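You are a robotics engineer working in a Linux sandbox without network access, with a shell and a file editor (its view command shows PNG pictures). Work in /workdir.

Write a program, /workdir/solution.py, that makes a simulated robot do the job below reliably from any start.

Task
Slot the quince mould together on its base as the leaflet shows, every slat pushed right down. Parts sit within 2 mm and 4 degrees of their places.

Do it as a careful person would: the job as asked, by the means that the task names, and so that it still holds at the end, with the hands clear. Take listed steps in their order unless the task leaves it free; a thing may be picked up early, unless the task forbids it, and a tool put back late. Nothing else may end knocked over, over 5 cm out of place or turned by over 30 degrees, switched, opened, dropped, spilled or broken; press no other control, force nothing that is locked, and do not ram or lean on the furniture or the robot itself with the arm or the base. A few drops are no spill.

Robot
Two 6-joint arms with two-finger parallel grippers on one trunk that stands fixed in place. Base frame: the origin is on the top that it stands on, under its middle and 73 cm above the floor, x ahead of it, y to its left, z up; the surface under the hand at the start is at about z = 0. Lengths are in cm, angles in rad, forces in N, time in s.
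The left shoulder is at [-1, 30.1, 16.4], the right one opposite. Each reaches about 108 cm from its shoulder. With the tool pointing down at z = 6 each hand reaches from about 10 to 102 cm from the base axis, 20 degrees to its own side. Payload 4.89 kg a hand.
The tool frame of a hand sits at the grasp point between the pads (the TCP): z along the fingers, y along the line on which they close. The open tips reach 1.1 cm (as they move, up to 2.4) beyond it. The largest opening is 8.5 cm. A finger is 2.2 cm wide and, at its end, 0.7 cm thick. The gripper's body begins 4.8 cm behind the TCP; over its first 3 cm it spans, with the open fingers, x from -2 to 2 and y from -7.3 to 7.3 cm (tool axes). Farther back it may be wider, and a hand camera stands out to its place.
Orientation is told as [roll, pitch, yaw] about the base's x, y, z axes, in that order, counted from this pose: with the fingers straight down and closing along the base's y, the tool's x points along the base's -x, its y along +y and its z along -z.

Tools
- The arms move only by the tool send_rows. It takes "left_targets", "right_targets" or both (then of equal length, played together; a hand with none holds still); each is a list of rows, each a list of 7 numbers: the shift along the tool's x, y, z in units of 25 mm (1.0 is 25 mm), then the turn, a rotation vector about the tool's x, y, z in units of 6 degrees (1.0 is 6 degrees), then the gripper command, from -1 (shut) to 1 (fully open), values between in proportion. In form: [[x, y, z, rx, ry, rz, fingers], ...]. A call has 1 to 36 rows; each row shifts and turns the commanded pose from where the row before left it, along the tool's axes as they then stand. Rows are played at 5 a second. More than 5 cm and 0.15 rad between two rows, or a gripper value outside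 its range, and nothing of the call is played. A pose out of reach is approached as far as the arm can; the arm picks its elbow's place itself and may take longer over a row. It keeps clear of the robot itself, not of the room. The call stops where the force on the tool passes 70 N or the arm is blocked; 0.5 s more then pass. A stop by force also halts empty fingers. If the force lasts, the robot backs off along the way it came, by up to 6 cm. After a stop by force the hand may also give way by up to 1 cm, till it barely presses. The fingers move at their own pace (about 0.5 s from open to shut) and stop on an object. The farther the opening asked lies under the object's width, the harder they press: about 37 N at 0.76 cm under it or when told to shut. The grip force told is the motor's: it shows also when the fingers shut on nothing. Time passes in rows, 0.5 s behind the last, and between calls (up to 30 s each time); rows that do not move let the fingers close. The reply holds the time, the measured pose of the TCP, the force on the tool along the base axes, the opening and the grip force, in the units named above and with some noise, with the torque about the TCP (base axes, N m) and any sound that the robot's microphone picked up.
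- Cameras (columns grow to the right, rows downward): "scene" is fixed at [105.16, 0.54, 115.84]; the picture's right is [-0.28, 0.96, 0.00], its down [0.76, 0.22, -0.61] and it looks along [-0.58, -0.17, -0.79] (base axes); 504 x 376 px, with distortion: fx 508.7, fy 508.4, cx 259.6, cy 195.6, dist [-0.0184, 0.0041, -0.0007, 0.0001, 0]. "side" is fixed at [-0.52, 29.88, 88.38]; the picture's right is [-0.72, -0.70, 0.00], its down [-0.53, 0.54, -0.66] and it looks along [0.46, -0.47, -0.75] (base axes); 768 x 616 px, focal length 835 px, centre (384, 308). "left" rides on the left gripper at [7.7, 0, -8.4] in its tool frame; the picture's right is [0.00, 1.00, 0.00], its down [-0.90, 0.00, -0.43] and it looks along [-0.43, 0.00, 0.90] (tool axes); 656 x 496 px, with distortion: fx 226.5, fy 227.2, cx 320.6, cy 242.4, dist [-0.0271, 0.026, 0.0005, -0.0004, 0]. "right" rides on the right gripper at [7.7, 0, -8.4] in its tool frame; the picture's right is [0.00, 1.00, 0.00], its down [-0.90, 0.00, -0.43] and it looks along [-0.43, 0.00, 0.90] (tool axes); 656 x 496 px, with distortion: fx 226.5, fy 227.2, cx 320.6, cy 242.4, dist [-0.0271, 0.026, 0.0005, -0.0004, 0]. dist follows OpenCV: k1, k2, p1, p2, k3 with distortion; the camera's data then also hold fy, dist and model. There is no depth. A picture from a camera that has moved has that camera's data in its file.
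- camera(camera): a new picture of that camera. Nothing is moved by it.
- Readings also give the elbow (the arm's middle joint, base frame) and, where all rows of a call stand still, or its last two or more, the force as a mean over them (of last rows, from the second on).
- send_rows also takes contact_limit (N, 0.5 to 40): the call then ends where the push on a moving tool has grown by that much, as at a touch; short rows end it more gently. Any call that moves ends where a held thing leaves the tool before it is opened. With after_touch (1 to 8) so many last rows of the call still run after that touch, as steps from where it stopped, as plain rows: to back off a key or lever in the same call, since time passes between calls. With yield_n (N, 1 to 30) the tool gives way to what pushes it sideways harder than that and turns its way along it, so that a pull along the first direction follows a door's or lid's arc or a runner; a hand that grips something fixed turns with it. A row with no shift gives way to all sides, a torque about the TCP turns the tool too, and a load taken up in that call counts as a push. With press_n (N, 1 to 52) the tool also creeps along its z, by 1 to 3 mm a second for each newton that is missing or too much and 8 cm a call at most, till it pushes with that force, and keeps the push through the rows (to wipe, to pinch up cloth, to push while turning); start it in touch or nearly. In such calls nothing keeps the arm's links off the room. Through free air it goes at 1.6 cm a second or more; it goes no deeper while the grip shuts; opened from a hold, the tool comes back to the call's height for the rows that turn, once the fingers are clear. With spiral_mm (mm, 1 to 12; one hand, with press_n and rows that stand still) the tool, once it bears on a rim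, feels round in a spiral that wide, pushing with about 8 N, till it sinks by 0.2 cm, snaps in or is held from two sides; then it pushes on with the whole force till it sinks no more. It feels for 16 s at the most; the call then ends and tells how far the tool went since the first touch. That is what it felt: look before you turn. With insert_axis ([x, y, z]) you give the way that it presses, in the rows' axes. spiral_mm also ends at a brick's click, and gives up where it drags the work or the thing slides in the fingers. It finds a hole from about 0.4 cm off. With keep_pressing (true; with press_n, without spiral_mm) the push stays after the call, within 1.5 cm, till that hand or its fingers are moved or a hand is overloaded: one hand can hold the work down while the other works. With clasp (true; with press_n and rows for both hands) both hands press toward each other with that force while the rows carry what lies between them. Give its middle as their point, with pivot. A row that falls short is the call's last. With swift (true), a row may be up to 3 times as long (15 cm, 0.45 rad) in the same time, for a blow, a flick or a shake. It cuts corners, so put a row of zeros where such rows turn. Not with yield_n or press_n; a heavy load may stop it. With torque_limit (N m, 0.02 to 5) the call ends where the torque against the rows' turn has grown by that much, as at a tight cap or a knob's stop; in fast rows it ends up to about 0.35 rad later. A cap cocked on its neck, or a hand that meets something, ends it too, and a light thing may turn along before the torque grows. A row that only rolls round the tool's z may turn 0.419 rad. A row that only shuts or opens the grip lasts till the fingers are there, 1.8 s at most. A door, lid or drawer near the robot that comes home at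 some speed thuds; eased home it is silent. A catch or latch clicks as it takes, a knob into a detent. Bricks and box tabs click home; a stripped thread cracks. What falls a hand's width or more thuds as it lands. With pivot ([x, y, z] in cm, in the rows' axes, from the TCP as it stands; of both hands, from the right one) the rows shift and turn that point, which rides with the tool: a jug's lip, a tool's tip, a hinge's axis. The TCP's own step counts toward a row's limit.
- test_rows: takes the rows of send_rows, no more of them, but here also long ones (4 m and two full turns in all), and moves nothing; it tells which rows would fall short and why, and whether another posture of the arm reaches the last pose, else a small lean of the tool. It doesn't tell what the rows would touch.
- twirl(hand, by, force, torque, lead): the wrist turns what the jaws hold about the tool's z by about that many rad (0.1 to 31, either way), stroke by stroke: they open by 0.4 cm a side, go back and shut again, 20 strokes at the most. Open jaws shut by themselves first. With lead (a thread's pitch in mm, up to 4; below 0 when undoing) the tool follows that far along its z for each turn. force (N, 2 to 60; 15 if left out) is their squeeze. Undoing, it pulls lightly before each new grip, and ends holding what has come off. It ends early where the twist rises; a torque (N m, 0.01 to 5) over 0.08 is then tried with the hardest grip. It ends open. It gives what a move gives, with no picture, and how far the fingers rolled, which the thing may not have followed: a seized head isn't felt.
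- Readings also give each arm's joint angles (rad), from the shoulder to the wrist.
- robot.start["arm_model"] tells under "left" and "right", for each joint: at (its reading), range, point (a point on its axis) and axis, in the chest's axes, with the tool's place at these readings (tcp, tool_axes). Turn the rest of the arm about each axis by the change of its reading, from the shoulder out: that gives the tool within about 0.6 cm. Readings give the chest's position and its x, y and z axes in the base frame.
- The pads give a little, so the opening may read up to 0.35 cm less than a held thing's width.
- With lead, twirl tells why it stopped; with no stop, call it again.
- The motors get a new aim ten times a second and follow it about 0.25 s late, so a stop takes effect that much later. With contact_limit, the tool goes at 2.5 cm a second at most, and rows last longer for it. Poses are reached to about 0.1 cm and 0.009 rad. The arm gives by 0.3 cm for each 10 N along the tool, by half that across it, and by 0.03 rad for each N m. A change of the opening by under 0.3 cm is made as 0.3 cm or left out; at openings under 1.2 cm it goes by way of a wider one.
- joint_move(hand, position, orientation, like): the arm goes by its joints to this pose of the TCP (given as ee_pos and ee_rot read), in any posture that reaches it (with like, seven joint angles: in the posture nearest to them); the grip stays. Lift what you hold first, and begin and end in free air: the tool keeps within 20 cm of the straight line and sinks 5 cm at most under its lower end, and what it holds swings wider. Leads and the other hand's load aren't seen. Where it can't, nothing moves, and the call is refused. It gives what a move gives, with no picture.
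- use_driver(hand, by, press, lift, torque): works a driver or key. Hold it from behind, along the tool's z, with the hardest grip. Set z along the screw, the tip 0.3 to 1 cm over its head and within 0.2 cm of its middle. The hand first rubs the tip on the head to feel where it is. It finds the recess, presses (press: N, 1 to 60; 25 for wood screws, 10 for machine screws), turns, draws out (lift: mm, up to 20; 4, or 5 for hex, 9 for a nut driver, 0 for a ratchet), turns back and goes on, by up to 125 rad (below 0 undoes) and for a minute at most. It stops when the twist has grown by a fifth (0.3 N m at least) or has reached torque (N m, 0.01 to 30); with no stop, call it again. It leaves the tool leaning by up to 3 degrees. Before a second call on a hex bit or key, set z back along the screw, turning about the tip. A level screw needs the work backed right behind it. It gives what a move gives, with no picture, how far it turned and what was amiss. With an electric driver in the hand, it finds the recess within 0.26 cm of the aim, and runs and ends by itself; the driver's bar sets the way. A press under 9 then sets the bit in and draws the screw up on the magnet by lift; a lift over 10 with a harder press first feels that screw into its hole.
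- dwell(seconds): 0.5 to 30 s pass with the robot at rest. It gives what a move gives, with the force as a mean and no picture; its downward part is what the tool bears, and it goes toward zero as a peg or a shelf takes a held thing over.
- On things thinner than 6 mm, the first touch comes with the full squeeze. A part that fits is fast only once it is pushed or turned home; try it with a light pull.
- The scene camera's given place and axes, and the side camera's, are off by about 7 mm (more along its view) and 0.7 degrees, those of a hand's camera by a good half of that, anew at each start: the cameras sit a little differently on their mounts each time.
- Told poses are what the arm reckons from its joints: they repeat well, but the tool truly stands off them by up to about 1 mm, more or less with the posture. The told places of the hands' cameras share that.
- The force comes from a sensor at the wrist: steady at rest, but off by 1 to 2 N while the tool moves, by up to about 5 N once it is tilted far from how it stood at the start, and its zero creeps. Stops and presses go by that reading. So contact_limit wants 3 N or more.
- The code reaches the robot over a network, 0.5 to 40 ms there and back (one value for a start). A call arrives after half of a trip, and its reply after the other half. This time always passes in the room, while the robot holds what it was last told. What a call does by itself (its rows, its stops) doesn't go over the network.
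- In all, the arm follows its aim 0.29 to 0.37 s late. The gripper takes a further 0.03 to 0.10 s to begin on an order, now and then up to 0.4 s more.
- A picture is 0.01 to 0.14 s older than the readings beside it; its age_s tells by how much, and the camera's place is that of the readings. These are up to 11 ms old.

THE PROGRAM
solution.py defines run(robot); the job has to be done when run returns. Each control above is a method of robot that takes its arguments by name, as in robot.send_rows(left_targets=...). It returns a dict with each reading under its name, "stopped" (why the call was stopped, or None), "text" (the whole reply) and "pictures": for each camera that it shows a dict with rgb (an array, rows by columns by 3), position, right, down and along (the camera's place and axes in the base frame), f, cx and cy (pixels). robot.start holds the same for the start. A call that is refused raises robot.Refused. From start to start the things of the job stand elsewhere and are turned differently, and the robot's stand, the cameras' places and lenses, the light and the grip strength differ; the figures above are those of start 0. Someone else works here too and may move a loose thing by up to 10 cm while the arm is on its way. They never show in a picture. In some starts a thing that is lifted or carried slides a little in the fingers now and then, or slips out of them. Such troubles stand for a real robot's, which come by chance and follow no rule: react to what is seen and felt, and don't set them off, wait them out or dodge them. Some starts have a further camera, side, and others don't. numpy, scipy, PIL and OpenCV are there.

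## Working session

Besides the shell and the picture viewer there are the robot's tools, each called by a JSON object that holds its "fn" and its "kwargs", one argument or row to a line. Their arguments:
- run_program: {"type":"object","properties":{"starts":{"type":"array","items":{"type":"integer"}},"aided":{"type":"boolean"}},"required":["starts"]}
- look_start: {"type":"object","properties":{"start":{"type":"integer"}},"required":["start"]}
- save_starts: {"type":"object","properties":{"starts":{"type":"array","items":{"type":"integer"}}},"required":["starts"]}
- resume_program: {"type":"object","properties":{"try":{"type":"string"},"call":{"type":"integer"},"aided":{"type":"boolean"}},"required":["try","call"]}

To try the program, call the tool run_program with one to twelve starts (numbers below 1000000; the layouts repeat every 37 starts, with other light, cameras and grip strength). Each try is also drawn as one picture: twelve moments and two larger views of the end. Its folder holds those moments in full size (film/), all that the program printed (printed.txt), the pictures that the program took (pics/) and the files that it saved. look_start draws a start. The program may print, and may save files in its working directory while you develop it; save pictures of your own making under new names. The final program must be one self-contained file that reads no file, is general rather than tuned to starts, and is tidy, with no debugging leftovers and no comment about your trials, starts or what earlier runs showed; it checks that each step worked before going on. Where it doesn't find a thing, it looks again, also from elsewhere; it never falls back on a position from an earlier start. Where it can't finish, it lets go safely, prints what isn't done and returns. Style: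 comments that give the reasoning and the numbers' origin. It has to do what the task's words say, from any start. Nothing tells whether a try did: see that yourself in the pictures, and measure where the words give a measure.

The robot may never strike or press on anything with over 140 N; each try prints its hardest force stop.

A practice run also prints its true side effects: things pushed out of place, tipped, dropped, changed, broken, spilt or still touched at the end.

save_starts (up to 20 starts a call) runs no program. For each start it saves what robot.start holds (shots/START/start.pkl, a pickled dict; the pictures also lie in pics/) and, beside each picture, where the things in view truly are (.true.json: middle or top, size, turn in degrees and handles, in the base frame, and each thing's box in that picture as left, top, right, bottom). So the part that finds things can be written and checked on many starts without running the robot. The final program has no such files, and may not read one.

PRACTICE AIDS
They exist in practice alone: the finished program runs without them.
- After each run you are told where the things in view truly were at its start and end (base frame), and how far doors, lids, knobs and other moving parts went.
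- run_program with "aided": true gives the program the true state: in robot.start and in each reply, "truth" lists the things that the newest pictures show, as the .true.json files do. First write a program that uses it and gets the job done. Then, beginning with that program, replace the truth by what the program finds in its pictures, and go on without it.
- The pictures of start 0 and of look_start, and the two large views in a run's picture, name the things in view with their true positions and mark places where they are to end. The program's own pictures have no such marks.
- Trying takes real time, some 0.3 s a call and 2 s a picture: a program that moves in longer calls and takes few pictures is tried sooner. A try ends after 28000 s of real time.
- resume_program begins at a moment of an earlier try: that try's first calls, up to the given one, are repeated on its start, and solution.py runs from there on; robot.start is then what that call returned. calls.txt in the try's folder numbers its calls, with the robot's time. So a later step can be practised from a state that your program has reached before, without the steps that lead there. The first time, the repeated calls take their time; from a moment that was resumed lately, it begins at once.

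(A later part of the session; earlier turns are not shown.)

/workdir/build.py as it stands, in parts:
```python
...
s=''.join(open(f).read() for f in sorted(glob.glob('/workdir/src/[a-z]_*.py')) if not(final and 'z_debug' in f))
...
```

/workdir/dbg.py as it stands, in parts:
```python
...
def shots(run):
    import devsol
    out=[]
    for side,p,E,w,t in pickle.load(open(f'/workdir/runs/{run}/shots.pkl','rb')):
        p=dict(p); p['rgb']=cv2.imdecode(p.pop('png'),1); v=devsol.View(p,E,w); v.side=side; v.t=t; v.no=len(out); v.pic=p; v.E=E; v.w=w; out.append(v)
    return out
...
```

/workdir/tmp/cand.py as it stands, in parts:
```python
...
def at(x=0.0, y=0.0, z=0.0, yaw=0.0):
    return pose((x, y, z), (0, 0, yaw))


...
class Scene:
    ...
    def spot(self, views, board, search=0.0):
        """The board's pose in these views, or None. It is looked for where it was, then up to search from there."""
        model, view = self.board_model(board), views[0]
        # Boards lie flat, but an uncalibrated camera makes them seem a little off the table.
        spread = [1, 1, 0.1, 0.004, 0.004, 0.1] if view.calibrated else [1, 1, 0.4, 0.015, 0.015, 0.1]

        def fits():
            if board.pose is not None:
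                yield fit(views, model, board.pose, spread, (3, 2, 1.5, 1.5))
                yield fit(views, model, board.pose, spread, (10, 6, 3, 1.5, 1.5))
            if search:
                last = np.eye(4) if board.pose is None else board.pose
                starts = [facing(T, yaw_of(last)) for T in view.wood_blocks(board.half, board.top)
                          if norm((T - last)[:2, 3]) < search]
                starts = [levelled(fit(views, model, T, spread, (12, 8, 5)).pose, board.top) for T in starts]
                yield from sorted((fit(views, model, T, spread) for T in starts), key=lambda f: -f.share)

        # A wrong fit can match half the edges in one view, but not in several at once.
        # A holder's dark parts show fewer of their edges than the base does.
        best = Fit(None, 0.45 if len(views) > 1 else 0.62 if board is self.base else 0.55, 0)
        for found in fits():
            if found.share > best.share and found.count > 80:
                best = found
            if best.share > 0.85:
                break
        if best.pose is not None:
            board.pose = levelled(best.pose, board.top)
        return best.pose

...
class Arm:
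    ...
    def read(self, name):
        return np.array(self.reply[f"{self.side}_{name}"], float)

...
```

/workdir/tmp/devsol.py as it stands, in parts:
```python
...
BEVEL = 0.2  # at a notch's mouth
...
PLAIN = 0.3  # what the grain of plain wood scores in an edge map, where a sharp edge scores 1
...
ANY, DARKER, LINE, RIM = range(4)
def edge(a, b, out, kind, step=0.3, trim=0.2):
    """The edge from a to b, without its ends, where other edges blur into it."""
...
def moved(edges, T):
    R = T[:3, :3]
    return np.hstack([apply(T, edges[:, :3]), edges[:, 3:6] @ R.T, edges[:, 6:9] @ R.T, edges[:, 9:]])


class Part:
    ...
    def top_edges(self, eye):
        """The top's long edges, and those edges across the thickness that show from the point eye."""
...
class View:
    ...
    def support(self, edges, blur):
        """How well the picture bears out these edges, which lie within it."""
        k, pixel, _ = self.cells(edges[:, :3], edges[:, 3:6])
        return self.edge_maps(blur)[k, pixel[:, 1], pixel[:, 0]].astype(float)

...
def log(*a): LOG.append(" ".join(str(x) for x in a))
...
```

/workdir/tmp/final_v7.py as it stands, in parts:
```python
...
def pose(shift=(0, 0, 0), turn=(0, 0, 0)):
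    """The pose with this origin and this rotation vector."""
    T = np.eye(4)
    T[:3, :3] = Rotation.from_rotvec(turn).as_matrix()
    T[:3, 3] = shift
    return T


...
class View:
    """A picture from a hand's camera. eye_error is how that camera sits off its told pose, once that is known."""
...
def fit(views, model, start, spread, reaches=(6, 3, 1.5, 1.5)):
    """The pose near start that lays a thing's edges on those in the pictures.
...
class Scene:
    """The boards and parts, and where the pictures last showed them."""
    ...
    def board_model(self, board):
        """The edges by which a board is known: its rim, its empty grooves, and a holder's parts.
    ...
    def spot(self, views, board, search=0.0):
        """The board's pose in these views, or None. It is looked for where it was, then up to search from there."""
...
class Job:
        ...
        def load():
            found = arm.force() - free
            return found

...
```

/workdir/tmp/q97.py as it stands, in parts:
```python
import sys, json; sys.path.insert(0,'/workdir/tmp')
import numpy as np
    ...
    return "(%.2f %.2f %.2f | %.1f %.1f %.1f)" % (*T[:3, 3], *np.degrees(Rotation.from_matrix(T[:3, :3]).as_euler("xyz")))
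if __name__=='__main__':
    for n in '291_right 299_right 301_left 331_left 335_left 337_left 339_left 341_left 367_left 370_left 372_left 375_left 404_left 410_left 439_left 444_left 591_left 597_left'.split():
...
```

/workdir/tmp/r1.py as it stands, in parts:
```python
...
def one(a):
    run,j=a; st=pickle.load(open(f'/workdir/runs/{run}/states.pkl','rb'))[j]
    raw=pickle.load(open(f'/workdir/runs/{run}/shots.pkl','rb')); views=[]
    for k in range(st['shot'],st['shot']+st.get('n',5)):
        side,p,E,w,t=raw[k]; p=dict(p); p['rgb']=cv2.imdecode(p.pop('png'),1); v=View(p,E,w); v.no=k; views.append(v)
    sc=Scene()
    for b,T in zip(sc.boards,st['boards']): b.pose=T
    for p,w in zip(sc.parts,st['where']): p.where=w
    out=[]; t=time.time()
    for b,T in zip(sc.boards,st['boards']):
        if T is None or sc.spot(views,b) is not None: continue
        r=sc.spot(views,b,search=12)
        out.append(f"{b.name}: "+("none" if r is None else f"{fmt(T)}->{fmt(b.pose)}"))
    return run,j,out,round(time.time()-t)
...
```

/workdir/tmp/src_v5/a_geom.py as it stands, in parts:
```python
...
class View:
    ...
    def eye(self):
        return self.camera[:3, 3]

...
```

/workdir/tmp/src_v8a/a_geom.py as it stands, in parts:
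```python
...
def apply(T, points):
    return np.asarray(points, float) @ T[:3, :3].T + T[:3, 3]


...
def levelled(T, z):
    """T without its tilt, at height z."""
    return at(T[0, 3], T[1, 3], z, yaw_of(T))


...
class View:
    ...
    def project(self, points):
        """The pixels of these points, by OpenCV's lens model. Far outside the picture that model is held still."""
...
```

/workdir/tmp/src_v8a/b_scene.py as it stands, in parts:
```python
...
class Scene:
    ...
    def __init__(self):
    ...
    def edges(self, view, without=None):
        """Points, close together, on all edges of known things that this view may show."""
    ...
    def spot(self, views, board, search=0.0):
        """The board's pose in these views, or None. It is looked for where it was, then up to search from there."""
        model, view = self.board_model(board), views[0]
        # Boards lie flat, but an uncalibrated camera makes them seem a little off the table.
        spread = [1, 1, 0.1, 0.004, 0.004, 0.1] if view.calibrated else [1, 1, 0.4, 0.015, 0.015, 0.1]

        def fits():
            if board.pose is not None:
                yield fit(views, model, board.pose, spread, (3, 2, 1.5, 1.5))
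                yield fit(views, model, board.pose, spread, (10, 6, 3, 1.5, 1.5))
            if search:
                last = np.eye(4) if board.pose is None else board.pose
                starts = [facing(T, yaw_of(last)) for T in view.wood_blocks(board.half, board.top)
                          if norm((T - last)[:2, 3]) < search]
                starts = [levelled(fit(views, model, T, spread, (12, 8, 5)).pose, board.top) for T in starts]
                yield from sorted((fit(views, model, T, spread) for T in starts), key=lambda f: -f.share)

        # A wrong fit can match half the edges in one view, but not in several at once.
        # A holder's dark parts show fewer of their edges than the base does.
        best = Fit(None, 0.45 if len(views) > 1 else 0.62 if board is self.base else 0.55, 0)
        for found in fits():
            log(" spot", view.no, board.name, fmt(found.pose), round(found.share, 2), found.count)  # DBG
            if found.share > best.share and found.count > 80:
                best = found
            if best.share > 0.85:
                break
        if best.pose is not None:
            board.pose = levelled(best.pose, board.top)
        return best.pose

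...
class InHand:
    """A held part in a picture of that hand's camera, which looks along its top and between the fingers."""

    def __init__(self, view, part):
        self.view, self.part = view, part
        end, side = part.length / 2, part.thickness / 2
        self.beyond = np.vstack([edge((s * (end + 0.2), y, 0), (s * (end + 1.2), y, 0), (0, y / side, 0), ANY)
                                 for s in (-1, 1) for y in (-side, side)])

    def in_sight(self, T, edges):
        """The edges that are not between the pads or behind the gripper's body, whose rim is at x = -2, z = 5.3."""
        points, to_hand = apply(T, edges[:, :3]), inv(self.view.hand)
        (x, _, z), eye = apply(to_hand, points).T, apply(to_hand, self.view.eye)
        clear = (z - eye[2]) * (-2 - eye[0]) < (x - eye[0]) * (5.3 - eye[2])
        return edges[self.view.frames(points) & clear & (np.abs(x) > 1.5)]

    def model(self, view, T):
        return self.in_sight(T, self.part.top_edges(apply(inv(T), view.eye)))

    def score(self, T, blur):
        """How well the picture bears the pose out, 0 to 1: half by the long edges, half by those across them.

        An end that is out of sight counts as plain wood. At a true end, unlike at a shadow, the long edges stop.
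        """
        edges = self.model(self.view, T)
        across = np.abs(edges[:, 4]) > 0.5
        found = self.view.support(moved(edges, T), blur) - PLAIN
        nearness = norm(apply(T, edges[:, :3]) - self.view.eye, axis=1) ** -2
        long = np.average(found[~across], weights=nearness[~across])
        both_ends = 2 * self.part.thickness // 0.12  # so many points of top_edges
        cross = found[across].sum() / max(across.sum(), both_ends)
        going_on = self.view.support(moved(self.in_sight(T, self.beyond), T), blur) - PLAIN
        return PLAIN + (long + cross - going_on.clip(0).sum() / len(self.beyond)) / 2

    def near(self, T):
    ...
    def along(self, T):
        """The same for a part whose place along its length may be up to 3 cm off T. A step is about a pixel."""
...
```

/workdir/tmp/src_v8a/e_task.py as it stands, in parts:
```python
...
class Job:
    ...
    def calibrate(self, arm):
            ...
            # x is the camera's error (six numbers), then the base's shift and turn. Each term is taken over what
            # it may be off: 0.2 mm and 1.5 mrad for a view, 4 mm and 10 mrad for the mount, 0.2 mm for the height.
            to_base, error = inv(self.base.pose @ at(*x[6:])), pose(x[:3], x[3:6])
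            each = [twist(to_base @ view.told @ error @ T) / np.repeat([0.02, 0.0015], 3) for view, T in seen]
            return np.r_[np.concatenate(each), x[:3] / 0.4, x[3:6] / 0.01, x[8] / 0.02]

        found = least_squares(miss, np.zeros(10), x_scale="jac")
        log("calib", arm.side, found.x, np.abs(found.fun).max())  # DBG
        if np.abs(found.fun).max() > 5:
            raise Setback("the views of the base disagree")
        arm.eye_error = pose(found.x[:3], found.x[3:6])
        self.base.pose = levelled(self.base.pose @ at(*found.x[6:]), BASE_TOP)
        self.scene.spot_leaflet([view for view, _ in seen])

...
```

```bash
cd /workdir && python3 - <<'E'
import glob,re,numpy as np
rows={}
for f in sorted(glob.glob('runs/0[2-4]*/log.txt')):
    for l in open(f):
        if l.startswith('calib'):
            v=np.array(re.search(r'\[(.*?)\]',l).group(1).split(),float); rows[(f.split('_start')[1].split('/')[0],l.split()[1])]=np.r_[v[:6],float(l.split()[-1])]
A=np.array(list(rows.values())); np.set_printoptions(precision=3,suppress=True)
print(len(A),A.std(0),np.abs(A).max(0)); print(np.percentile(A[:,6],[50,90,99]))
E
cat > tmp/caltest.py <<'E'
# how often an uncalibrated view of the base is not fitted, under made-up mount errors
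import sys,pickle,importlib,cv2,numpy as np
sys.path.insert(0,'/workdir/tmp')
from multiprocessing import Pool
from numpy.linalg import inv,norm
mods=sys.argv[1].split(','); scale=float(sys.argv[2]); runs=sys.argv[3:]
cv2.setNumThreads(1)
def one(run):
    S=pickle.load(open(f'/workdir/runs/{run}/shots.pkl','rb')); out={m:[] for m in mods}
    rng=np.random.default_rng(abs(int(run.split('start')[1])))
    for side in ('right','left'):
        mine=[s for s in S if s[0]==side]; raw=[s for s in mine if s[2] is None][-5:]; E=[s[2] for s in mine if s[2] is not None][0]
        e=rng.normal(0,1,6)*np.repeat([0.25,0.005],3)*scale
        for m in mods:
            M=importlib.import_module(m); sc=M.Scene(); E2=M.pose(e[:3],e[3:]); res=[]
            for _,p,_,w,_ in raw:
                p=dict(p); p['rgb']=cv2.imdecode(p.pop('png'),1)
                v=M.View(p,E,w); v.camera=v.camera@inv(E2); v.eye=v.camera[:3,3]; v.calibrated=False; v.no=0
                T=sc.spot([v],sc.base,search=np.inf)
                res.append(None if T is None else M.fit([v],sc.board_model(sc.base),T,[1,1,1,.1,.1,.1],(1.5,1.5)).share)
            out[m].append(['-' if r is None else round(float(r),2) for r in res])
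    return run,out
if __name__=='__main__':
    bad={m:0 for m in mods}; n=0
    with Pool(2) as P:
        for run,out in P.imap(one,runs):
            n+=10
            for m in mods:
                k=sum(r=='-' or r<0.8 for x in out[m] for r in x); bad[m]+=k
                if k: print(run,m,out[m],flush=True)
    print(bad,'of',n)
E
cp tmp/final_v7.py tmp/old7.py; time python3 tmp/caltest.py old7,cand 1.6 $(ls runs | grep -E "^03[23]_")
```

```text
160 [0.241 0.243 0.482 0.005 0.004 0.004 0.701] [0.715 0.686 1.108 0.015 0.014 0.014 4.51 ]
[2.149 3.348 4.167]
032_start49 old7 [[0.69, 0.74, 0.73, 0.8, 0.78], [0.86, 0.91, 0.97, 0.9, 0.91]]
032_start49 cand [[0.78, 0.74, 0.73, 0.8, 0.78], [0.86, 0.91, 0.97, 0.9, 0.91]]
032_start57 old7 [[0.94, 0.95, 0.94, 0.95, 0.94], [0.92, '-', 0.93, 0.96, 0.91]]
032_start57 cand [[0.94, 0.95, 0.94, 0.95, 0.94], [0.92, '-', 0.93, 0.96, 0.91]]
033_start61 old7 [[0.69, 0.76, 0.76, 0.84, 0.81], [0.99, 1.0, 0.99, 0.95, 0.94]]
033_start61 cand [[0.82, 0.76, 0.76, 0.84, 0.81], [0.99, 1.0, 0.99, 0.95, 0.94]]
033_start62 old7 [[0.97, 0.99, 0.98, 0.99, 1.0], [0.96, '-', 0.96, 0.99, 0.96]]
033_start62 cand [[0.97, 0.99, 0.98, 0.99, 1.0], [0.96, '-', 0.96, 0.99, 0.96]]
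033_start65 old7 [[0.95, '-', 0.97, 0.97, 0.98], [0.86, 0.91, 0.91, 0.88, 0.92]]
033_start65 cand [[0.95, '-', 0.97, 0.97, 0.98], [0.86, 0.91, 0.91, 0.88, 0.92]]
{'old7': 10, 'cand': 9} of 240
real	1m33.507s
user	2m56.257s
sys	0m2.012s
```

```bash
cd /workdir && python3 - <<'E'
import re
p='src/b_scene.py'; s=open(p).read()
old='''                yield from sorted((fit(views, model, T, spread) for T in starts), key=lambda f: -f.share)
'''
new='''                tried = sorted((fit(views, model, T, spread) for T in starts), key=lambda f: -f.share)
                yield from tried
                # A fit that has the grooves right can settle a petal's width off along them.
                for rough, x in product(sorted(tried, key=lambda f: -f.count)[:2], (-1, 1)):
                    yield fit(views, model, rough.pose @ at(x), spread)
'''
assert old in s; open(p,'w').write(s.replace(old,new))
p='src/e_task.py'; s=open(p).read()
old='''        if np.abs(found.fun).max() > 5:
'''
new='''        if np.abs(found.fun).max() > 8:  # One view that is fitted 3 mm wrong gives more than that.
'''
assert old in s; open(p,'w').write(s.replace(old,new))
E
cp tmp/cand.py tmp/cand_a.py; python3 build.py final; cp solution.py tmp/cand.py; cp tmp/final_v7.py solution.py
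sed -i 's/np.repeat(\[0.25,0.005\],3)\*scale/np.array([.24,.24,.48,.005,.005,.005])*scale/; s/r<0.8/r<0.68/' tmp/caltest.py
time python3 tmp/caltest.py cand_a,cand 1.8 $(ls runs | grep -E "^03[23]_|^045")
```

```text
032_start58 cand_a [[0.92, 0.97, '-', 0.95, '-'], [0.93, 0.94, 0.99, 0.95, 0.97]]
032_start58 cand [[0.92, 0.97, '-', 0.95, '-'], [0.93, 0.94, 0.99, 0.95, 0.97]]
033_start62 cand_a [[0.97, '-', 0.98, 0.99, 1.0], [0.96, '-', 0.96, 0.99, 0.96]]
033_start63 cand_a [[0.91, '-', '-', 0.97, 0.96], [1.0, 1.0, 0.98, 0.98, 1.0]]
033_start63 cand [[0.91, 0.92, 0.94, '-', 0.96], [1.0, 1.0, 0.98, 0.98, 1.0]]
033_start65 cand_a [[0.95, 0.94, 0.97, 0.96, 0.98], [0.86, '-', 0.91, 0.87, 0.92]]
033_start69 cand_a [[0.95, 0.99, '-', '-', '-'], [0.91, 0.93, 0.98, 0.92, 0.89]]
045_start103 cand_a [[0.93, 0.97, 0.95, 0.96, 0.99], [0.89, 0.94, '-', 0.94, '-']]
045_start103 cand [[0.93, 0.97, 0.95, 0.96, 0.99], [0.89, 0.94, '-', 0.94, '-']]
045_start105 cand_a [[0.85, '-', 0.88, 0.84, 0.88], [0.9, 0.94, 0.98, 0.94, 0.93]]
{'cand_a': 13, 'cand': 5} of 300
real	2m12.677s
user	4m15.702s
sys	0m3.314s
```

```bash
cd /workdir && sed 's/starts = \[levelled(fit(views, model, T, spread, (12, 8, 5)).pose, board.top) for T in starts\]/starts = [fit(views, model, T, spread, (12, 8, 5)).pose for T in starts]; starts = [levelled(T, T[2, 3]) for T in starts]/' tmp/cand.py > tmp/cand_b.py; sed 's/\[1, 1, 0.4, 0.015, 0.015, 0.1\]/[1, 1, 1, 0.015, 0.015, 0.1]/' tmp/cand_b.py > tmp/cand_c.py; diff tmp/cand.py tmp/cand_c.py; time python3 tmp/caltest.py cand,cand_b,cand_c 2.2 032_start58 033_start62 033_start63 033_start65 033_start69 045_start103 045_start105 045_start99 032_start57 032_start49 033_start61 033_start70
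```

```text
662c662
<         spread = [1, 1, 0.1, 0.004, 0.004, 0.1] if view.calibrated else [1, 1, 0.4, 0.015, 0.015, 0.1]
---
>         spread = [1, 1, 0.1, 0.004, 0.004, 0.1] if view.calibrated else [1, 1, 1, 0.015, 0.015, 0.1]
672c672
<                 starts = [levelled(fit(views, model, T, spread, (12, 8, 5)).pose, board.top) for T in starts]
---
>                 starts = [fit(views, model, T, spread, (12, 8, 5)).pose for T in starts]; starts = [levelled(T, T[2, 3]) for T in starts]
032_start58 cand [[0.92, 0.96, '-', '-', '-'], [0.93, 0.94, 0.99, 0.95, 0.97]]
032_start58 cand_b [[0.92, 0.96, '-', '-', '-'], [0.93, 0.94, 0.99, 0.95, 0.97]]
032_start58 cand_c [[0.92, 0.96, '-', '-', '-'], [0.93, 0.94, 0.99, 0.95, 0.97]]
033_start63 cand [[0.91, '-', '-', '-', 0.96], [1.0, 1.0, 0.98, 0.97, 1.0]]
033_start69 cand [[0.95, '-', 0.99, '-', '-'], [0.91, 0.93, 0.98, 0.92, 0.89]]
033_start69 cand_b [[0.95, 0.99, 0.99, '-', 0.92], [0.91, 0.93, 0.98, 0.92, 0.89]]
033_start69 cand_c [[0.95, 0.99, 0.99, '-', 0.92], [0.91, 0.93, 0.98, 0.92, 0.89]]
045_start103 cand [[0.93, 0.96, 0.95, 0.96, 0.99], [0.89, '-', 0.94, 0.94, '-']]
045_start105 cand [[0.85, '-', 0.87, 0.84, 0.88], [0.9, 0.94, 0.98, 0.94, 0.93]]
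{'cand': 12, 'cand_b': 4, 'cand_c': 4} of 120
real	1m40.651s
user	3m14.563s
sys	0m1.657s
```

```bash
cd /workdir && python3 - <<'E'
import numpy as np
for n in (58,69,63,103):
    rng=np.random.default_rng(n); print(n,[(rng.normal(0,1,6)*np.array([.24,.24,.48,.005,.005,.005])*2.2).round(3) for _ in range(2)])
E
python3 - <<'E'
p='/workdir/src/b_scene.py'; s=open(p).read()
old='''                starts = [levelled(fit(views, model, T, spread, (12, 8, 5)).pose, board.top) for T in starts]
'''
new='''                starts = [fit(views, model, T, spread, (12, 8, 5)).pose for T in starts]
                starts = [levelled(T, board.top if view.calibrated else T[2, 3]) for T in starts]
'''
assert old in s; s=s.replace(old,new)
old='''        # Boards lie flat, but an uncalibrated camera makes them seem a little off the table.
'''
new='''        # Boards lie flat, but an uncalibrated camera makes them seem up to 1 off the table.
'''
assert old in s; s=s.replace(old,new)
open(p,'w').write(s)
E
```

```text
58 [array([-3.04e-01,  4.90e-02, -2.23e+00, -1.50e-02, -8.00e-03, -2.00e-03]), array([ 0.39 ,  0.059, -0.451, -0.003, -0.002, -0.003])]
69 [array([ 0.377,  0.179,  2.811, -0.011, -0.018,  0.011]), array([ 0.515, -0.289, -0.086, -0.004,  0.006, -0.005])]
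63 [array([ 3.760e-01,  1.226e+00, -1.753e+00, -1.000e-03,  1.400e-02,
        1.200e-02]), array([0.743, 0.108, 1.28 , 0.027, 0.01 , 0.015])]
103 [array([ 0.583, -0.676,  0.684, -0.013,  0.012, -0.017]), array([-0.375, -0.32 , -2.223,  0.009, -0.017, -0.014])]
```

```bash
cd /workdir && grep -n "FEEL\|felt\|SETBACK\|PICK\|MEET\|DELIB\|down" runs/045_start105/log.txt | cut -c1-230 | head -70; echo; grep -h "felt" runs/0[34]*/log.txt | awk '{x=substr($2,2); if (x+0>1.5) print}' | cut -c1-160 | head -40; grep -c "felt (2\.\|felt (1\.[5-9]\|felt (3\." runs/0[34]*/log.txt | grep -v ":0"
```

```text
44:  down 0.01
60:  down 0.03
68:DELIBERATE DROP at row 7 of 15
70:SETBACK Setback('the second side rail slipped out of the fingers')
79:PICK left roll -1 (-7.30 1.46 -2.60 | -90.0 0.0 0.0) at (25.78 4.84 4.62 | -3.7 2.0 12.6) 7.0 0.82
80:MEET left (20.70 1.03 26.03 | -45.0 0.0 0.0) taker roll 0 (0.00 0.00 -0.66 | 0.0 0.0 0.0) (28.00 -1.37 26.37 | 45.0 0.0 0.0)
86:FEEL second side rail 43 was (0.00 0.02 0.69 | -0.0 0.1 -0.2) level (0.00 0.02 0.55 | -0.0 -0.1 -0.2) [0.1 0.8 0.7]
87:  felt (0.16 0.01 0.57 | -0.0 -0.1 -0.1) 0.6 [(0.16, 0.6), (-0.6, 0.4), (-0.42, 0.43), (0.01, 0.5)]
100:  down 0.01
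108:DELIBERATE DROP at row 5 of 11
110:SETBACK Setback('the first thin slat slipped out of the fingers')
154:PICK right roll -1 (1.76 1.52 -2.25 | -90.0 0.0 17.2) at (22.07 -32.83 3.62 | 0.0 -17.2 -176.5) 6.3 5.42
175:SETBACK Setback('the first thin slat could not be passed to the other hand')
196:SETBACK Setback('the first thin slat could not be passed to the other hand')
205:PICK left roll -1 (2.40 1.93 -2.25 | -90.0 0.0 0.0) at (32.12 38.07 2.23 | 0.0 0.0 0.5) 6.3 0.92
206:MEET left (29.89 2.01 26.37 | -45.0 0.0 17.2) taker roll 0 (-2.40 0.00 -0.47 | 0.0 0.0 0.0) (26.08 -1.91 26.26 | 45.0 0.0 17.2)
213:FEEL first thin slat 88 was (2.41 0.02 0.46 | 0.0 -0.0 -0.1) level (2.41 0.02 0.38 | -0.2 -0.0 -0.1) [-0.1  2.3  0.9]
214:  felt (0.40 0.02 0.37 | -0.2 -0.0 -0.2) 0.42 [(0.4, 0.42), (1.81, 0.36), (1.5, 0.38), (2.23, 0.38)]
217:FEEL first thin slat 90 was (0.47 0.02 0.37 | -0.2 -0.0 -0.1) level (0.47 0.02 0.21 | -0.1 -0.0 -0.1) [0.  0.7 0.9]
218:  felt (2.01 0.01 0.21 | -0.1 -0.0 0.0) 0.45 [(1.53, 0.44), (2.01, 0.45), (2.25, 0.45), (2.88, 0.38)]
221:FEEL first thin slat 92 was (2.02 0.01 0.21 | -0.1 -0.0 -0.1) level (2.02 0.01 0.23 | -0.1 0.0 -0.1) [0.3 0.2 0.7]
222:  felt (2.19 0.01 0.22 | -0.1 0.0 -0.1) 0.39 [(2.19, 0.39), (1.97, 0.37), (1.68, 0.38), (0.42, 0.38)]
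229:  down -0.0
243:FEEL second thin slat 101 was (-2.47 0.01 0.39 | 0.0 -0.0 -0.1) level (-2.47 0.01 0.52 | 0.2 -0.2 -0.1) [ 0.1 -0.1 -0.1]
244:  felt (-2.44 0.01 0.54 | 0.2 -0.3 -0.2) 0.6 [(-2.44, 0.6), (-2.7, 0.41), (-2.84, 0.46), (-2.28, 0.37)]
251:  down 0.07
260:DELIBERATE DROP at row 6 of 8
262:SETBACK Setback('the first end slat slipped out of the fingers')
288:PICK right roll -1 (-3.60 1.88 -2.25 | -90.0 0.0 0.0) at (19.16 -22.03 2.97 | -11.1 -3.5 -13.4) 6.3 1.49
289:MEET right (31.05 -2.33 26.33 | -45.0 0.0 162.8) taker roll 0 (-2.40 0.00 -0.46 | 0.0 0.0 0.0) (26.08 1.92 26.27 | -45.0 -0.0 -17.2)
298:FEEL first end slat 131 was (2.39 0.01 0.47 | -0.0 -0.0 0.0) level (2.39 0.01 0.38 | 0.2 -0.1 0.0) [-0.5  0.7  1.3]
299:  felt (1.46 0.01 0.39 | 0.2 -0.0 0.0) 0.52 [(1.91, 0.49), (1.46, 0.52), (1.62, 0.47), (0.6, 0.43)]
309:  down 2.21
310:SETBACK Setback('the first end slat did not enter the notches')
319:FEEL first end slat 142 was (1.33 0.02 0.43 | 0.2 -0.2 0.0) level (1.33 0.02 0.38 | 0.5 -0.2 0.0) [-0.5  0.1  1.5]
320:  felt (1.47 0.01 0.40 | 0.5 -0.2 0.1) 0.54 [(1.8, 0.53), (1.47, 0.54), (1.94, 0.51), (2.32, 0.53)]
330:  down 2.23
331:SETBACK Setback('the first end slat did not enter the notches')
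340:FEEL first end slat 153 was (1.47 0.02 0.44 | 0.5 -0.3 -0.0) level (1.47 0.02 0.40 | 0.3 -0.1 -0.0) [-0.5  0.3  1.1]
341:  felt (1.46 0.01 0.41 | 0.3 -0.1 0.1) 0.56 [(1.46, 0.56), (1.9, 0.51), (1.59, 0.47), (2.22, 0.47)]
348:  down 2.24
349:SETBACK Setback('the first end slat did not enter the notches')
358:FEEL first end slat 163 was (1.47 0.02 0.44 | 0.3 -0.1 -0.0) level (1.47 0.02 0.40 | 0.4 -0.1 -0.0) [-0.8  1.1  1.8]
359:  felt (1.46 0.01 0.41 | 0.4 -0.1 0.1) 0.54 [(1.46, 0.54), (1.9, 0.48), (1.59, 0.48), (0.32, 0.42)]
369:  down 2.27
370:SETBACK Setback('the first end slat did not enter the notches')
379:FEEL first end slat 174 was (1.47 0.01 0.45 | 0.4 -0.2 -0.0) level (1.47 0.01 0.41 | 0.4 -0.3 -0.0) [-0.1  0.7  1.1]
380:  felt (1.47 0.01 0.42 | 0.4 -0.3 0.1) 0.52 [(1.63, 0.51), (1.83, 0.46), (1.47, 0.52), (2.22, 0.49)]
387:  down 2.96
388:SETBACK Setback('the first end slat did not enter the notches')
397:FEEL first end slat 184 was (1.47 0.02 0.46 | 0.4 -0.4 -0.0) level (1.47 0.02 0.42 | 0.3 -0.4 -0.0) [0.  0.8 1.5]
398:  felt (1.47 0.02 0.43 | 0.3 -0.4 0.1) 0.53 [(1.8, 0.52), (1.47, 0.53), (1.59, 0.46), (2.04, 0.42)]
405:  down 2.24
406:SETBACK Setback('the first end slat did not enter the notches')
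420:PICK right roll 0 (2.40 0.00 -0.46 | 0.0 0.0 0.0) at (35.18 -29.28 5.53 | -0.2 -4.5 1.6) 2.8 -1.03
429:FEEL first end slat 208 was (-2.37 0.01 0.45 | -0.0 0.0 -0.0) level (-2.37 0.01 0.49 | -0.0 0.3 -0.0) [-0.5  0.7  0.7]
430:  felt (-2.35 0.01 0.50 | -0.0 0.3 -0.0) 0.68 [(-2.35, 0.68), (-2.28, 0.43), (-2.48, 0.43), (-2.88, 0.37)]
440:  down -0.0
455:  down -0.01

  felt (2.35 0.00 0.45 | 0.3 -0.1 -0.0) 0.61 [(np.float64(2.35), np.float64(0.61)), (np.float64(1.47), np.float64(0.54)), (np.float64(1.92), np.float64(0.47)), 
  felt (2.64 -0.00 0.30 | 0.1 0.5 -0.1) 0.46 [(2.64, 0.46), (2.19, 0.41), (0.17, 0.36), (1.99, 0.4)]
  felt (1.51 -0.00 0.18 | -0.2 0.7 -0.2) 0.56 [(1.51, 0.56), (2.67, 0.46), (1.93, 0.38), (1.71, 0.39)]
  felt (2.24 -0.01 0.20 | -0.0 0.7 -0.1) 0.44 [(2.24, 0.44), (2.56, 0.43), (1.86, 0.41), (2.06, 0.4)]
  felt (2.93 0.05 -0.29 | 0.1 17.5 0.1) 0.64 [(2.93, 0.64), (2.8, 0.38), (2.55, 0.25), (3.22, 0.3)]
  felt (2.01 0.01 0.21 | -0.1 -0.0 0.0) 0.45 [(1.53, 0.44), (2.01, 0.45), (2.25, 0.45), (2.88, 0.38)]
  felt (2.19 0.01 0.22 | -0.1 0.0 -0.1) 0.39 [(2.19, 0.39), (1.97, 0.37), (1.68, 0.38), (0.42, 0.38)]
  felt (2.87 -0.03 -0.97 | 0.1 17.9 -0.3) 0.59 [(2.87, 0.59), (2.68, 0.36), (2.05, 0.4), (2.46, 0.37)]
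runs/030_start18/log.txt:1
runs/034_start82/log.txt:3
runs/038_start75/log.txt:1
runs/045_start105/log.txt:2
runs/045_start108/log.txt:1
```

```bash
cd /workdir && grep -h "FEEL.*was ([123]\.\|FEEL.*was (0\.4" runs/0[34]*/log.txt -H | cut -c1-170; cat > tmp/rev.py <<'E'
import sys,pickle,cv2,numpy as np,importlib,re,glob
sys.path.insert(0,'/workdir/tmp')
from numpy.linalg import inv
def feels(M,pattern,want):
    out=[]
    for f in sorted(glob.glob(f'/workdir/runs/{pattern}/log.txt')):
        L=open(f).read().splitlines(); S=None
        for i,l in enumerate(L):
            m=re.match(r'FEEL (.*) (\d+) was \((.*?)\) level \((.*?)\)',l)
            if not m: continue
            v=np.array(m.group(4).replace('|','').split(),float); was=float(m.group(3).split()[0])
            if not want(m.group(1),was): continue
            if S is None: S=pickle.load(open(f.replace('log.txt','shots.pkl'),'rb'))
            side,p,E,w,t=S[int(m.group(2))]; p=dict(p); p['rgb']=cv2.imdecode(p.pop('png'),1)
            view=M.View(p,E,w); G=np.eye(4); G[:3,3]=v[:3]; G[:3,:3]=M.Rotation.from_euler('xyz',np.radians(v[3:])).as_matrix()
            part=[q for q in M.Scene().parts if q.name==m.group(1)][0]
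            old=re.search(r'felt \((\S+)',L[i+1])
            out.append((f.split('/')[3],int(m.group(2)),view,part,G,float(old.group(1)) if old else None))
    return out
if __name__=='__main__':
    import cand as M
    F=feels(M,'0[34]*',lambda n,x:'slat' in n and x>0.3); tiles=[]
    for run,no,view,part,G,old in F:
        if (run,no) not in [('045_start105',88),('045_start105',92),('045_start105',131),('045_start105',142)] and run=='045_start105': continue
        G=G.copy(); G[0,3]=2.4; T=view.hand@G
        x0,y0,k=290,120,5
        c=cv2.resize(view.rgb[y0:y0+180,x0:x0+60],None,fx=k,fy=k,interpolation=cv2.INTER_CUBIC); c=np.clip(c*1.6,0,255).astype(np.uint8)
        for u,w in view.project(M.apply(T,np.array([[-7.5,.5,0],[-7.5,.5,-4.5]]))): cv2.line(c,(int((u-x0+.5)*k)+8,int((w-y0+.5)*k)),(int((u-x0+.5)*k)+40,int((w-y0+.5)*k)),(255,255,0),1)
        cv2.putText(c,f'{run[:3]}_{run[9:]}:{no}',(2,14),0,0.5,(255,255,255)); tiles.append(c)
    n=len(tiles); print(n)
    cv2.imwrite('/workdir/tmp/a.png',np.hstack(tiles[:6])[...,::-1]); cv2.imwrite('/workdir/tmp/b.png',np.hstack(tiles[6:12])[...,::-1])
E
python3 tmp/rev.py
```

```text
runs/030_start18/log.txt:FEEL second end slat 83 was (2.34 0.00 0.45 | -0.0 -0.0 0.0) level (2.34 0.00 0.45 | 0.3 -0.1 0.0) [ 0.6 -0.8  0.5]
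runs/034_start82/log.txt:FEEL second thin slat 73 was (2.49 0.01 0.47 | 0.0 0.0 0.0) level (2.49 0.02 0.30 | 0.1 0.4 0.0) [0.8 0.3 0.6]
runs/034_start82/log.txt:FEEL second thin slat 84 was (2.68 0.01 0.29 | 0.1 0.5 -0.0) level (2.68 0.01 0.25 | -0.1 0.5 -0.0) [0.1 0.5 1.3]
runs/034_start82/log.txt:FEEL second thin slat 104 was (1.55 -0.00 0.17 | -0.2 0.8 -0.1) level (1.55 -0.00 0.22 | -0.0 0.6 -0.1) [-0.2  0.4  0.4]
runs/038_start75/log.txt:FEEL first thin slat 92 was (3.07 0.02 -0.36 | 0.0 17.0 0.1) level (3.08 0.02 -0.33 | 0.1 17.4 0.1) [-0.9 -1.3  1.4]
runs/045_start105/log.txt:FEEL first thin slat 88 was (2.41 0.02 0.46 | 0.0 -0.0 -0.1) level (2.41 0.02 0.38 | -0.2 -0.0 -0.1) [-0.1  2.3  0.9]
runs/045_start105/log.txt:FEEL first thin slat 90 was (0.47 0.02 0.37 | -0.2 -0.0 -0.1) level (0.47 0.02 0.21 | -0.1 -0.0 -0.1) [0.  0.7 0.9]
runs/045_start105/log.txt:FEEL first thin slat 92 was (2.02 0.01 0.21 | -0.1 -0.0 -0.1) level (2.02 0.01 0.23 | -0.1 0.0 -0.1) [0.3 0.2 0.7]
runs/045_start105/log.txt:FEEL first end slat 131 was (2.39 0.01 0.47 | -0.0 -0.0 0.0) level (2.39 0.01 0.38 | 0.2 -0.1 0.0) [-0.5  0.7  1.3]
runs/045_start105/log.txt:FEEL first end slat 142 was (1.33 0.02 0.43 | 0.2 -0.2 0.0) level (1.33 0.02 0.38 | 0.5 -0.2 0.0) [-0.5  0.1  1.5]
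runs/045_start105/log.txt:FEEL first end slat 153 was (1.47 0.02 0.44 | 0.5 -0.3 -0.0) level (1.47 0.02 0.40 | 0.3 -0.1 -0.0) [-0.5  0.3  1.1]
runs/045_start105/log.txt:FEEL first end slat 163 was (1.47 0.02 0.44 | 0.3 -0.1 -0.0) level (1.47 0.02 0.40 | 0.4 -0.1 -0.0) [-0.8  1.1  1.8]
runs/045_start105/log.txt:FEEL first end slat 174 was (1.47 0.01 0.45 | 0.4 -0.2 -0.0) level (1.47 0.01 0.41 | 0.4 -0.3 -0.0) [-0.1  0.7  1.1]
runs/045_start105/log.txt:FEEL first end slat 184 was (1.47 0.02 0.46 | 0.4 -0.4 -0.0) level (1.47 0.02 0.42 | 0.3 -0.4 -0.0) [0.  0.8 1.5]
runs/045_start108/log.txt:FEEL second thin slat 96 was (2.93 -0.01 -1.04 | -0.0 17.2 -0.1) level (2.95 -0.01 -1.00 | 0.1 17.9 -0.1) [0.1 0.2 0. ]
10
```

View /workdir/tmp/a.png

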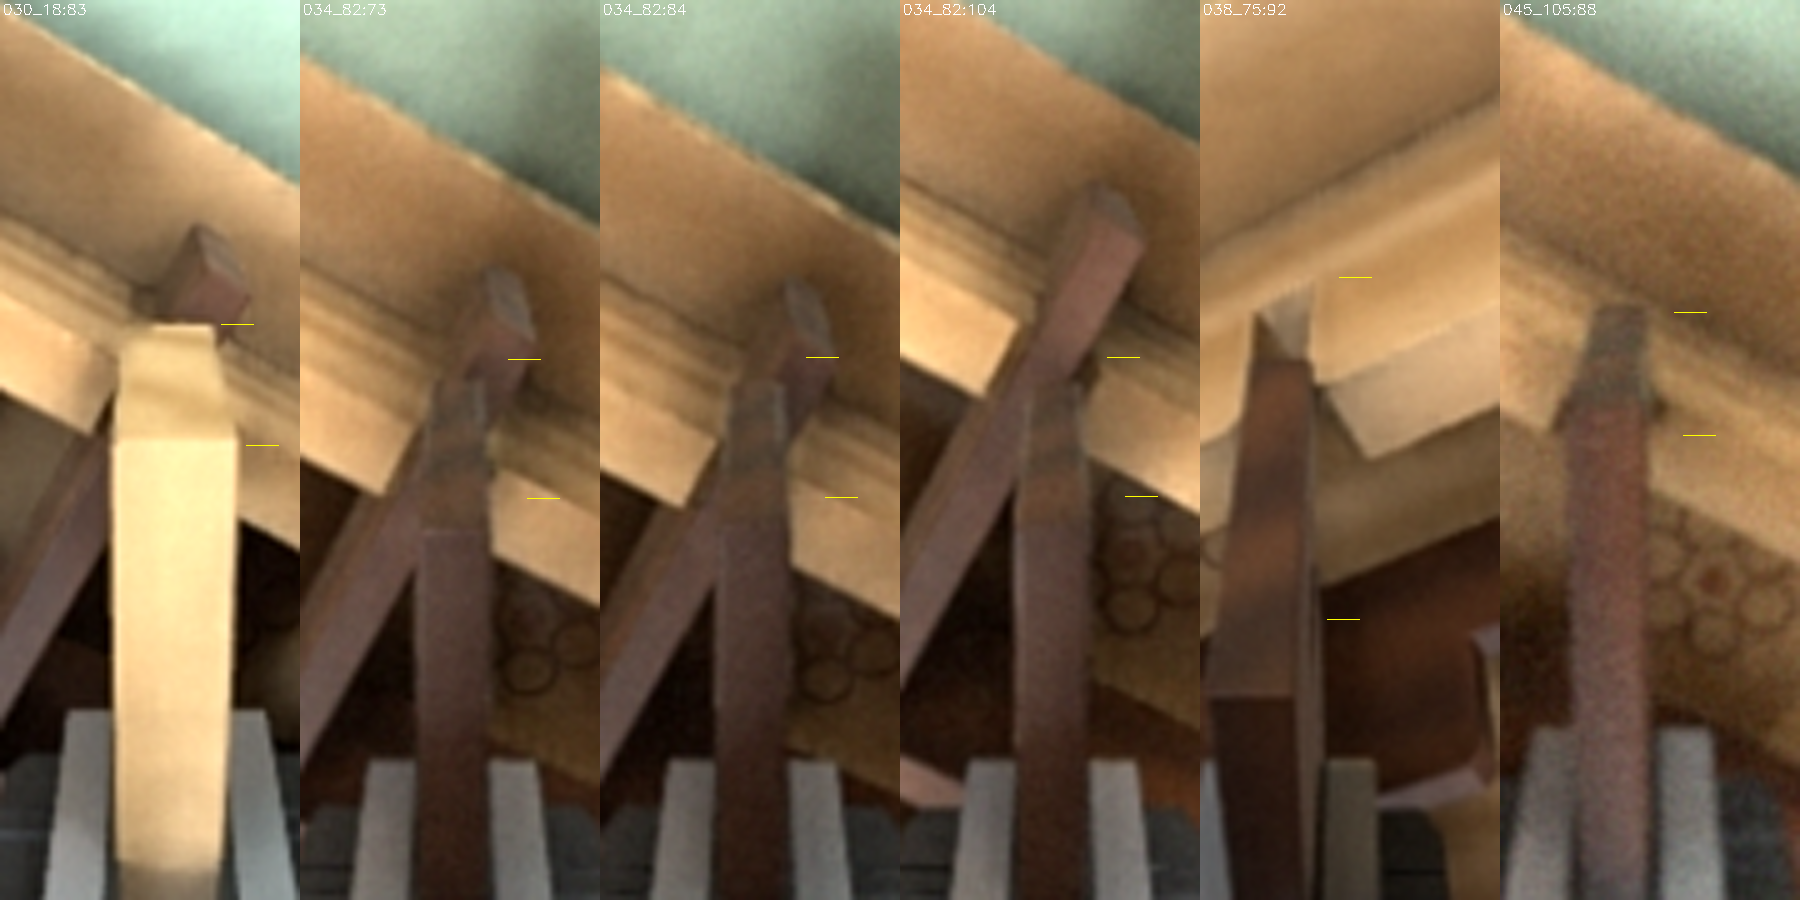

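View /workdir/tmp/b.png

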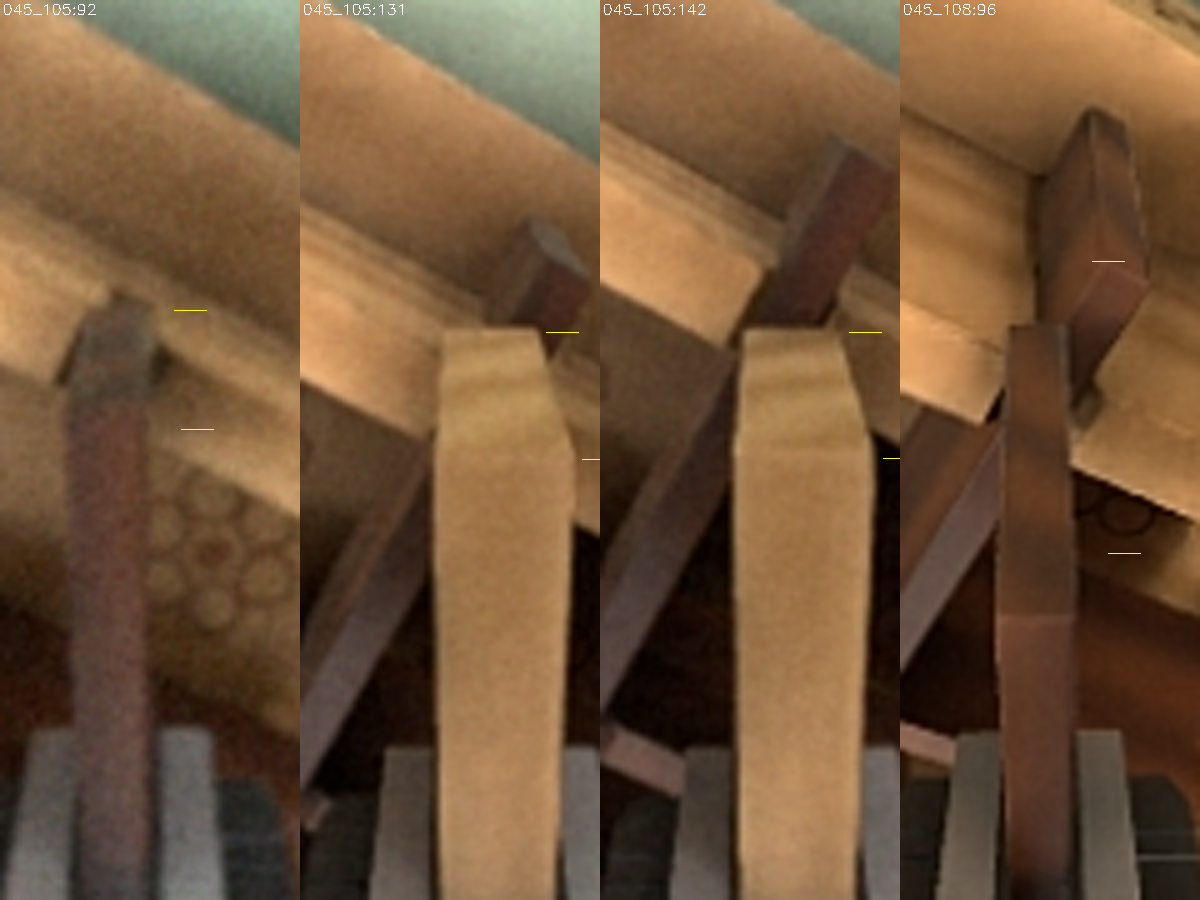

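```bash
cd /workdir && python3 - <<'E'
p='/workdir/src/b_scene.py'; s=open(p).read()
old=s[s.index("    def __init__(self, view, part):\n        self.view, self.part = view, part\n        end, side"):s.index("    def in_sight(self, T, edges):")]
new='''    def __init__(self, view, part):
        self.view, self.part = view, part

    def ends(self, T):
        """For each end, the corners at which it meets the background: on top, or at its foot if its face shows."""
        part, eye = self.part, apply(inv(T), self.view.eye)
        return np.array([[(x, s * part.thickness / 2, BEVEL - part.height if eye[0] / x > 1.05 else 0) for s in (-1, 1)]
                         for x in (-part.length / 2, part.length / 2)])

'''
s=s.replace(old,new)
old='''        return self.in_sight(T, self.part.top_edges(apply(inv(T), view.eye)))
'''
new='''        edges = [self.part.top_edges(apply(inv(T), view.eye))]
        for a, b in self.ends(T):
            if a[2] < 0:
                edges += [edge(corner * (1, 1, 0), corner, (0, 1, 0), ANY) for corner in (a, b)]
                edges.append(edge(a, b, (1, 0, 0), ANY, step=0.12, trim=0.13))
        return self.in_sight(T, np.vstack(edges))
'''
assert old in s; s=s.replace(old,new)
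old='''        going_on = self.view.support(moved(self.in_sight(T, self.beyond), T), blur) - PLAIN
        return PLAIN + (long + cross - going_on.clip(0).sum() / len(self.beyond)) / 2
'''
new='''        beyond = np.vstack([edge(corner, corner + (np.copysign(1.2, corner[0]), 0, 0), (0, 1, 0), ANY, trim=0.3)
                            for corner in self.ends(T).reshape(-1, 3)])
        going_on = self.view.support(moved(self.in_sight(T, beyond), T), blur) - PLAIN
        return PLAIN + (long + cross - going_on.clip(0).sum() / len(beyond)) / 2
'''
assert old in s; s=s.replace(old,new)
s=s.replace("corner + (np.copysign(1.2, corner[0]), 0, 0), (0, 1, 0), ANY, trim=0.3)","corner + (np.copysign(1.4, corner[0]), 0, 0), (0, 1, 0), ANY, 0.4, 0.4)")
open(p,'w').write(s)
E
cat > tmp/mk.sh <<'E'
cd /workdir; cp solution.py tmp/keep_sol.py; python3 build.py final; cp solution.py tmp/cand.py; python3 build.py; cp tmp/keep_sol.py solution.py
E
sh tmp/mk.sh; md5sum solution.py; cat > tmp/rev2.py <<'E'
from rev import *
import devsol as M
F=feels(M,'0[34]*',lambda n,x:True if len(sys.argv)>1 else 'slat' in n and x>0.3)
for run,no,view,part,G,old in F:
    view.no=no; h=M.InHand(view,part); s,g=h.along(view.hand@G)
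    if len(sys.argv)==1 or abs(g[0,3]-old)>0.06: print(run,no,part.name,'old',old,'new %.2f (%.2f)'%(g[0,3],s),[(float(round(Q[0,3],2)),float(round(t,2))) for t,Q in h.all])
print(len(F))
E
cd tmp; time python3 rev2.py
```

```text
0fa62b6bae4ad667f240c9c4d23e6fc4  solution.py
030_start18 83 second end slat old 2.35 new 2.35 (0.78) [(2.35, 0.78), (2.48, 0.38), (1.93, 0.42), (3.68, 0.47)]
034_start82 73 second thin slat old 2.64 new 2.63 (0.33) [(4.26, 0.3), (4.47, 0.29), (0.16, 0.27), (2.63, 0.33)]
034_start82 84 second thin slat old 0.25 new 0.48 (0.36) [(2.6, 0.33), (0.48, 0.36), (2.63, 0.31), (0.71, 0.26)]
034_start82 104 second thin slat old 2.24 new 4.44 (0.36) [(4.44, 0.36), (3.11, 0.35), (3.72, 0.28), (4.13, 0.28)]
038_start75 92 first thin slat old 2.93 new 2.97 (0.52) [(2.97, 0.52), (3.15, 0.39), (2.62, 0.32), (2.42, 0.29)]
045_start105 88 first thin slat old 0.4 new 0.40 (0.42) [(2.28, 0.37), (0.4, 0.42), (0.53, 0.33), (2.41, 0.27)]
045_start105 90 first thin slat old 2.01 new 2.31 (0.47) [(2.31, 0.47), (0.29, 0.29), (2.47, 0.32), (1.5, 0.32)]
045_start105 92 first thin slat old 2.19 new 0.42 (0.38) [(0.42, 0.38), (3.31, 0.34), (1.94, 0.29), (0.24, 0.25)]
045_start105 131 first end slat old 1.46 new 2.32 (0.58) [(2.32, 0.58), (2.45, 0.4), (2.83, 0.43), (0.98, 0.41)]
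045_start105 142 first end slat old 1.47 new 2.31 (0.71) [(2.31, 0.71), (2.46, 0.41), (2.82, 0.42), (0.24, 0.39)]
045_start105 153 first end slat old 1.46 new 2.31 (0.67) [(2.31, 0.67), (2.43, 0.41), (0.28, 0.41), (1.9, 0.35)]
045_start105 163 first end slat old 1.46 new 2.30 (0.66) [(2.3, 0.66), (2.45, 0.44), (0.33, 0.35), (-0.02, 0.36)]
045_start105 174 first end slat old 1.47 new 2.31 (0.64) [(2.31, 0.64), (2.44, 0.4), (2.79, 0.43), (0.24, 0.44)]
045_start105 184 first end slat old 1.47 new 2.30 (0.64) [(2.3, 0.64), (2.48, 0.45), (2.8, 0.47), (0.31, 0.4)]
045_start108 96 second thin slat old 2.87 new 2.88 (0.44) [(2.88, 0.44), (2.71, 0.32), (2.97, 0.33), (2.04, 0.27)]
15
real	0m6.492s
user	0m6.438s
sys	0m0.272s
```

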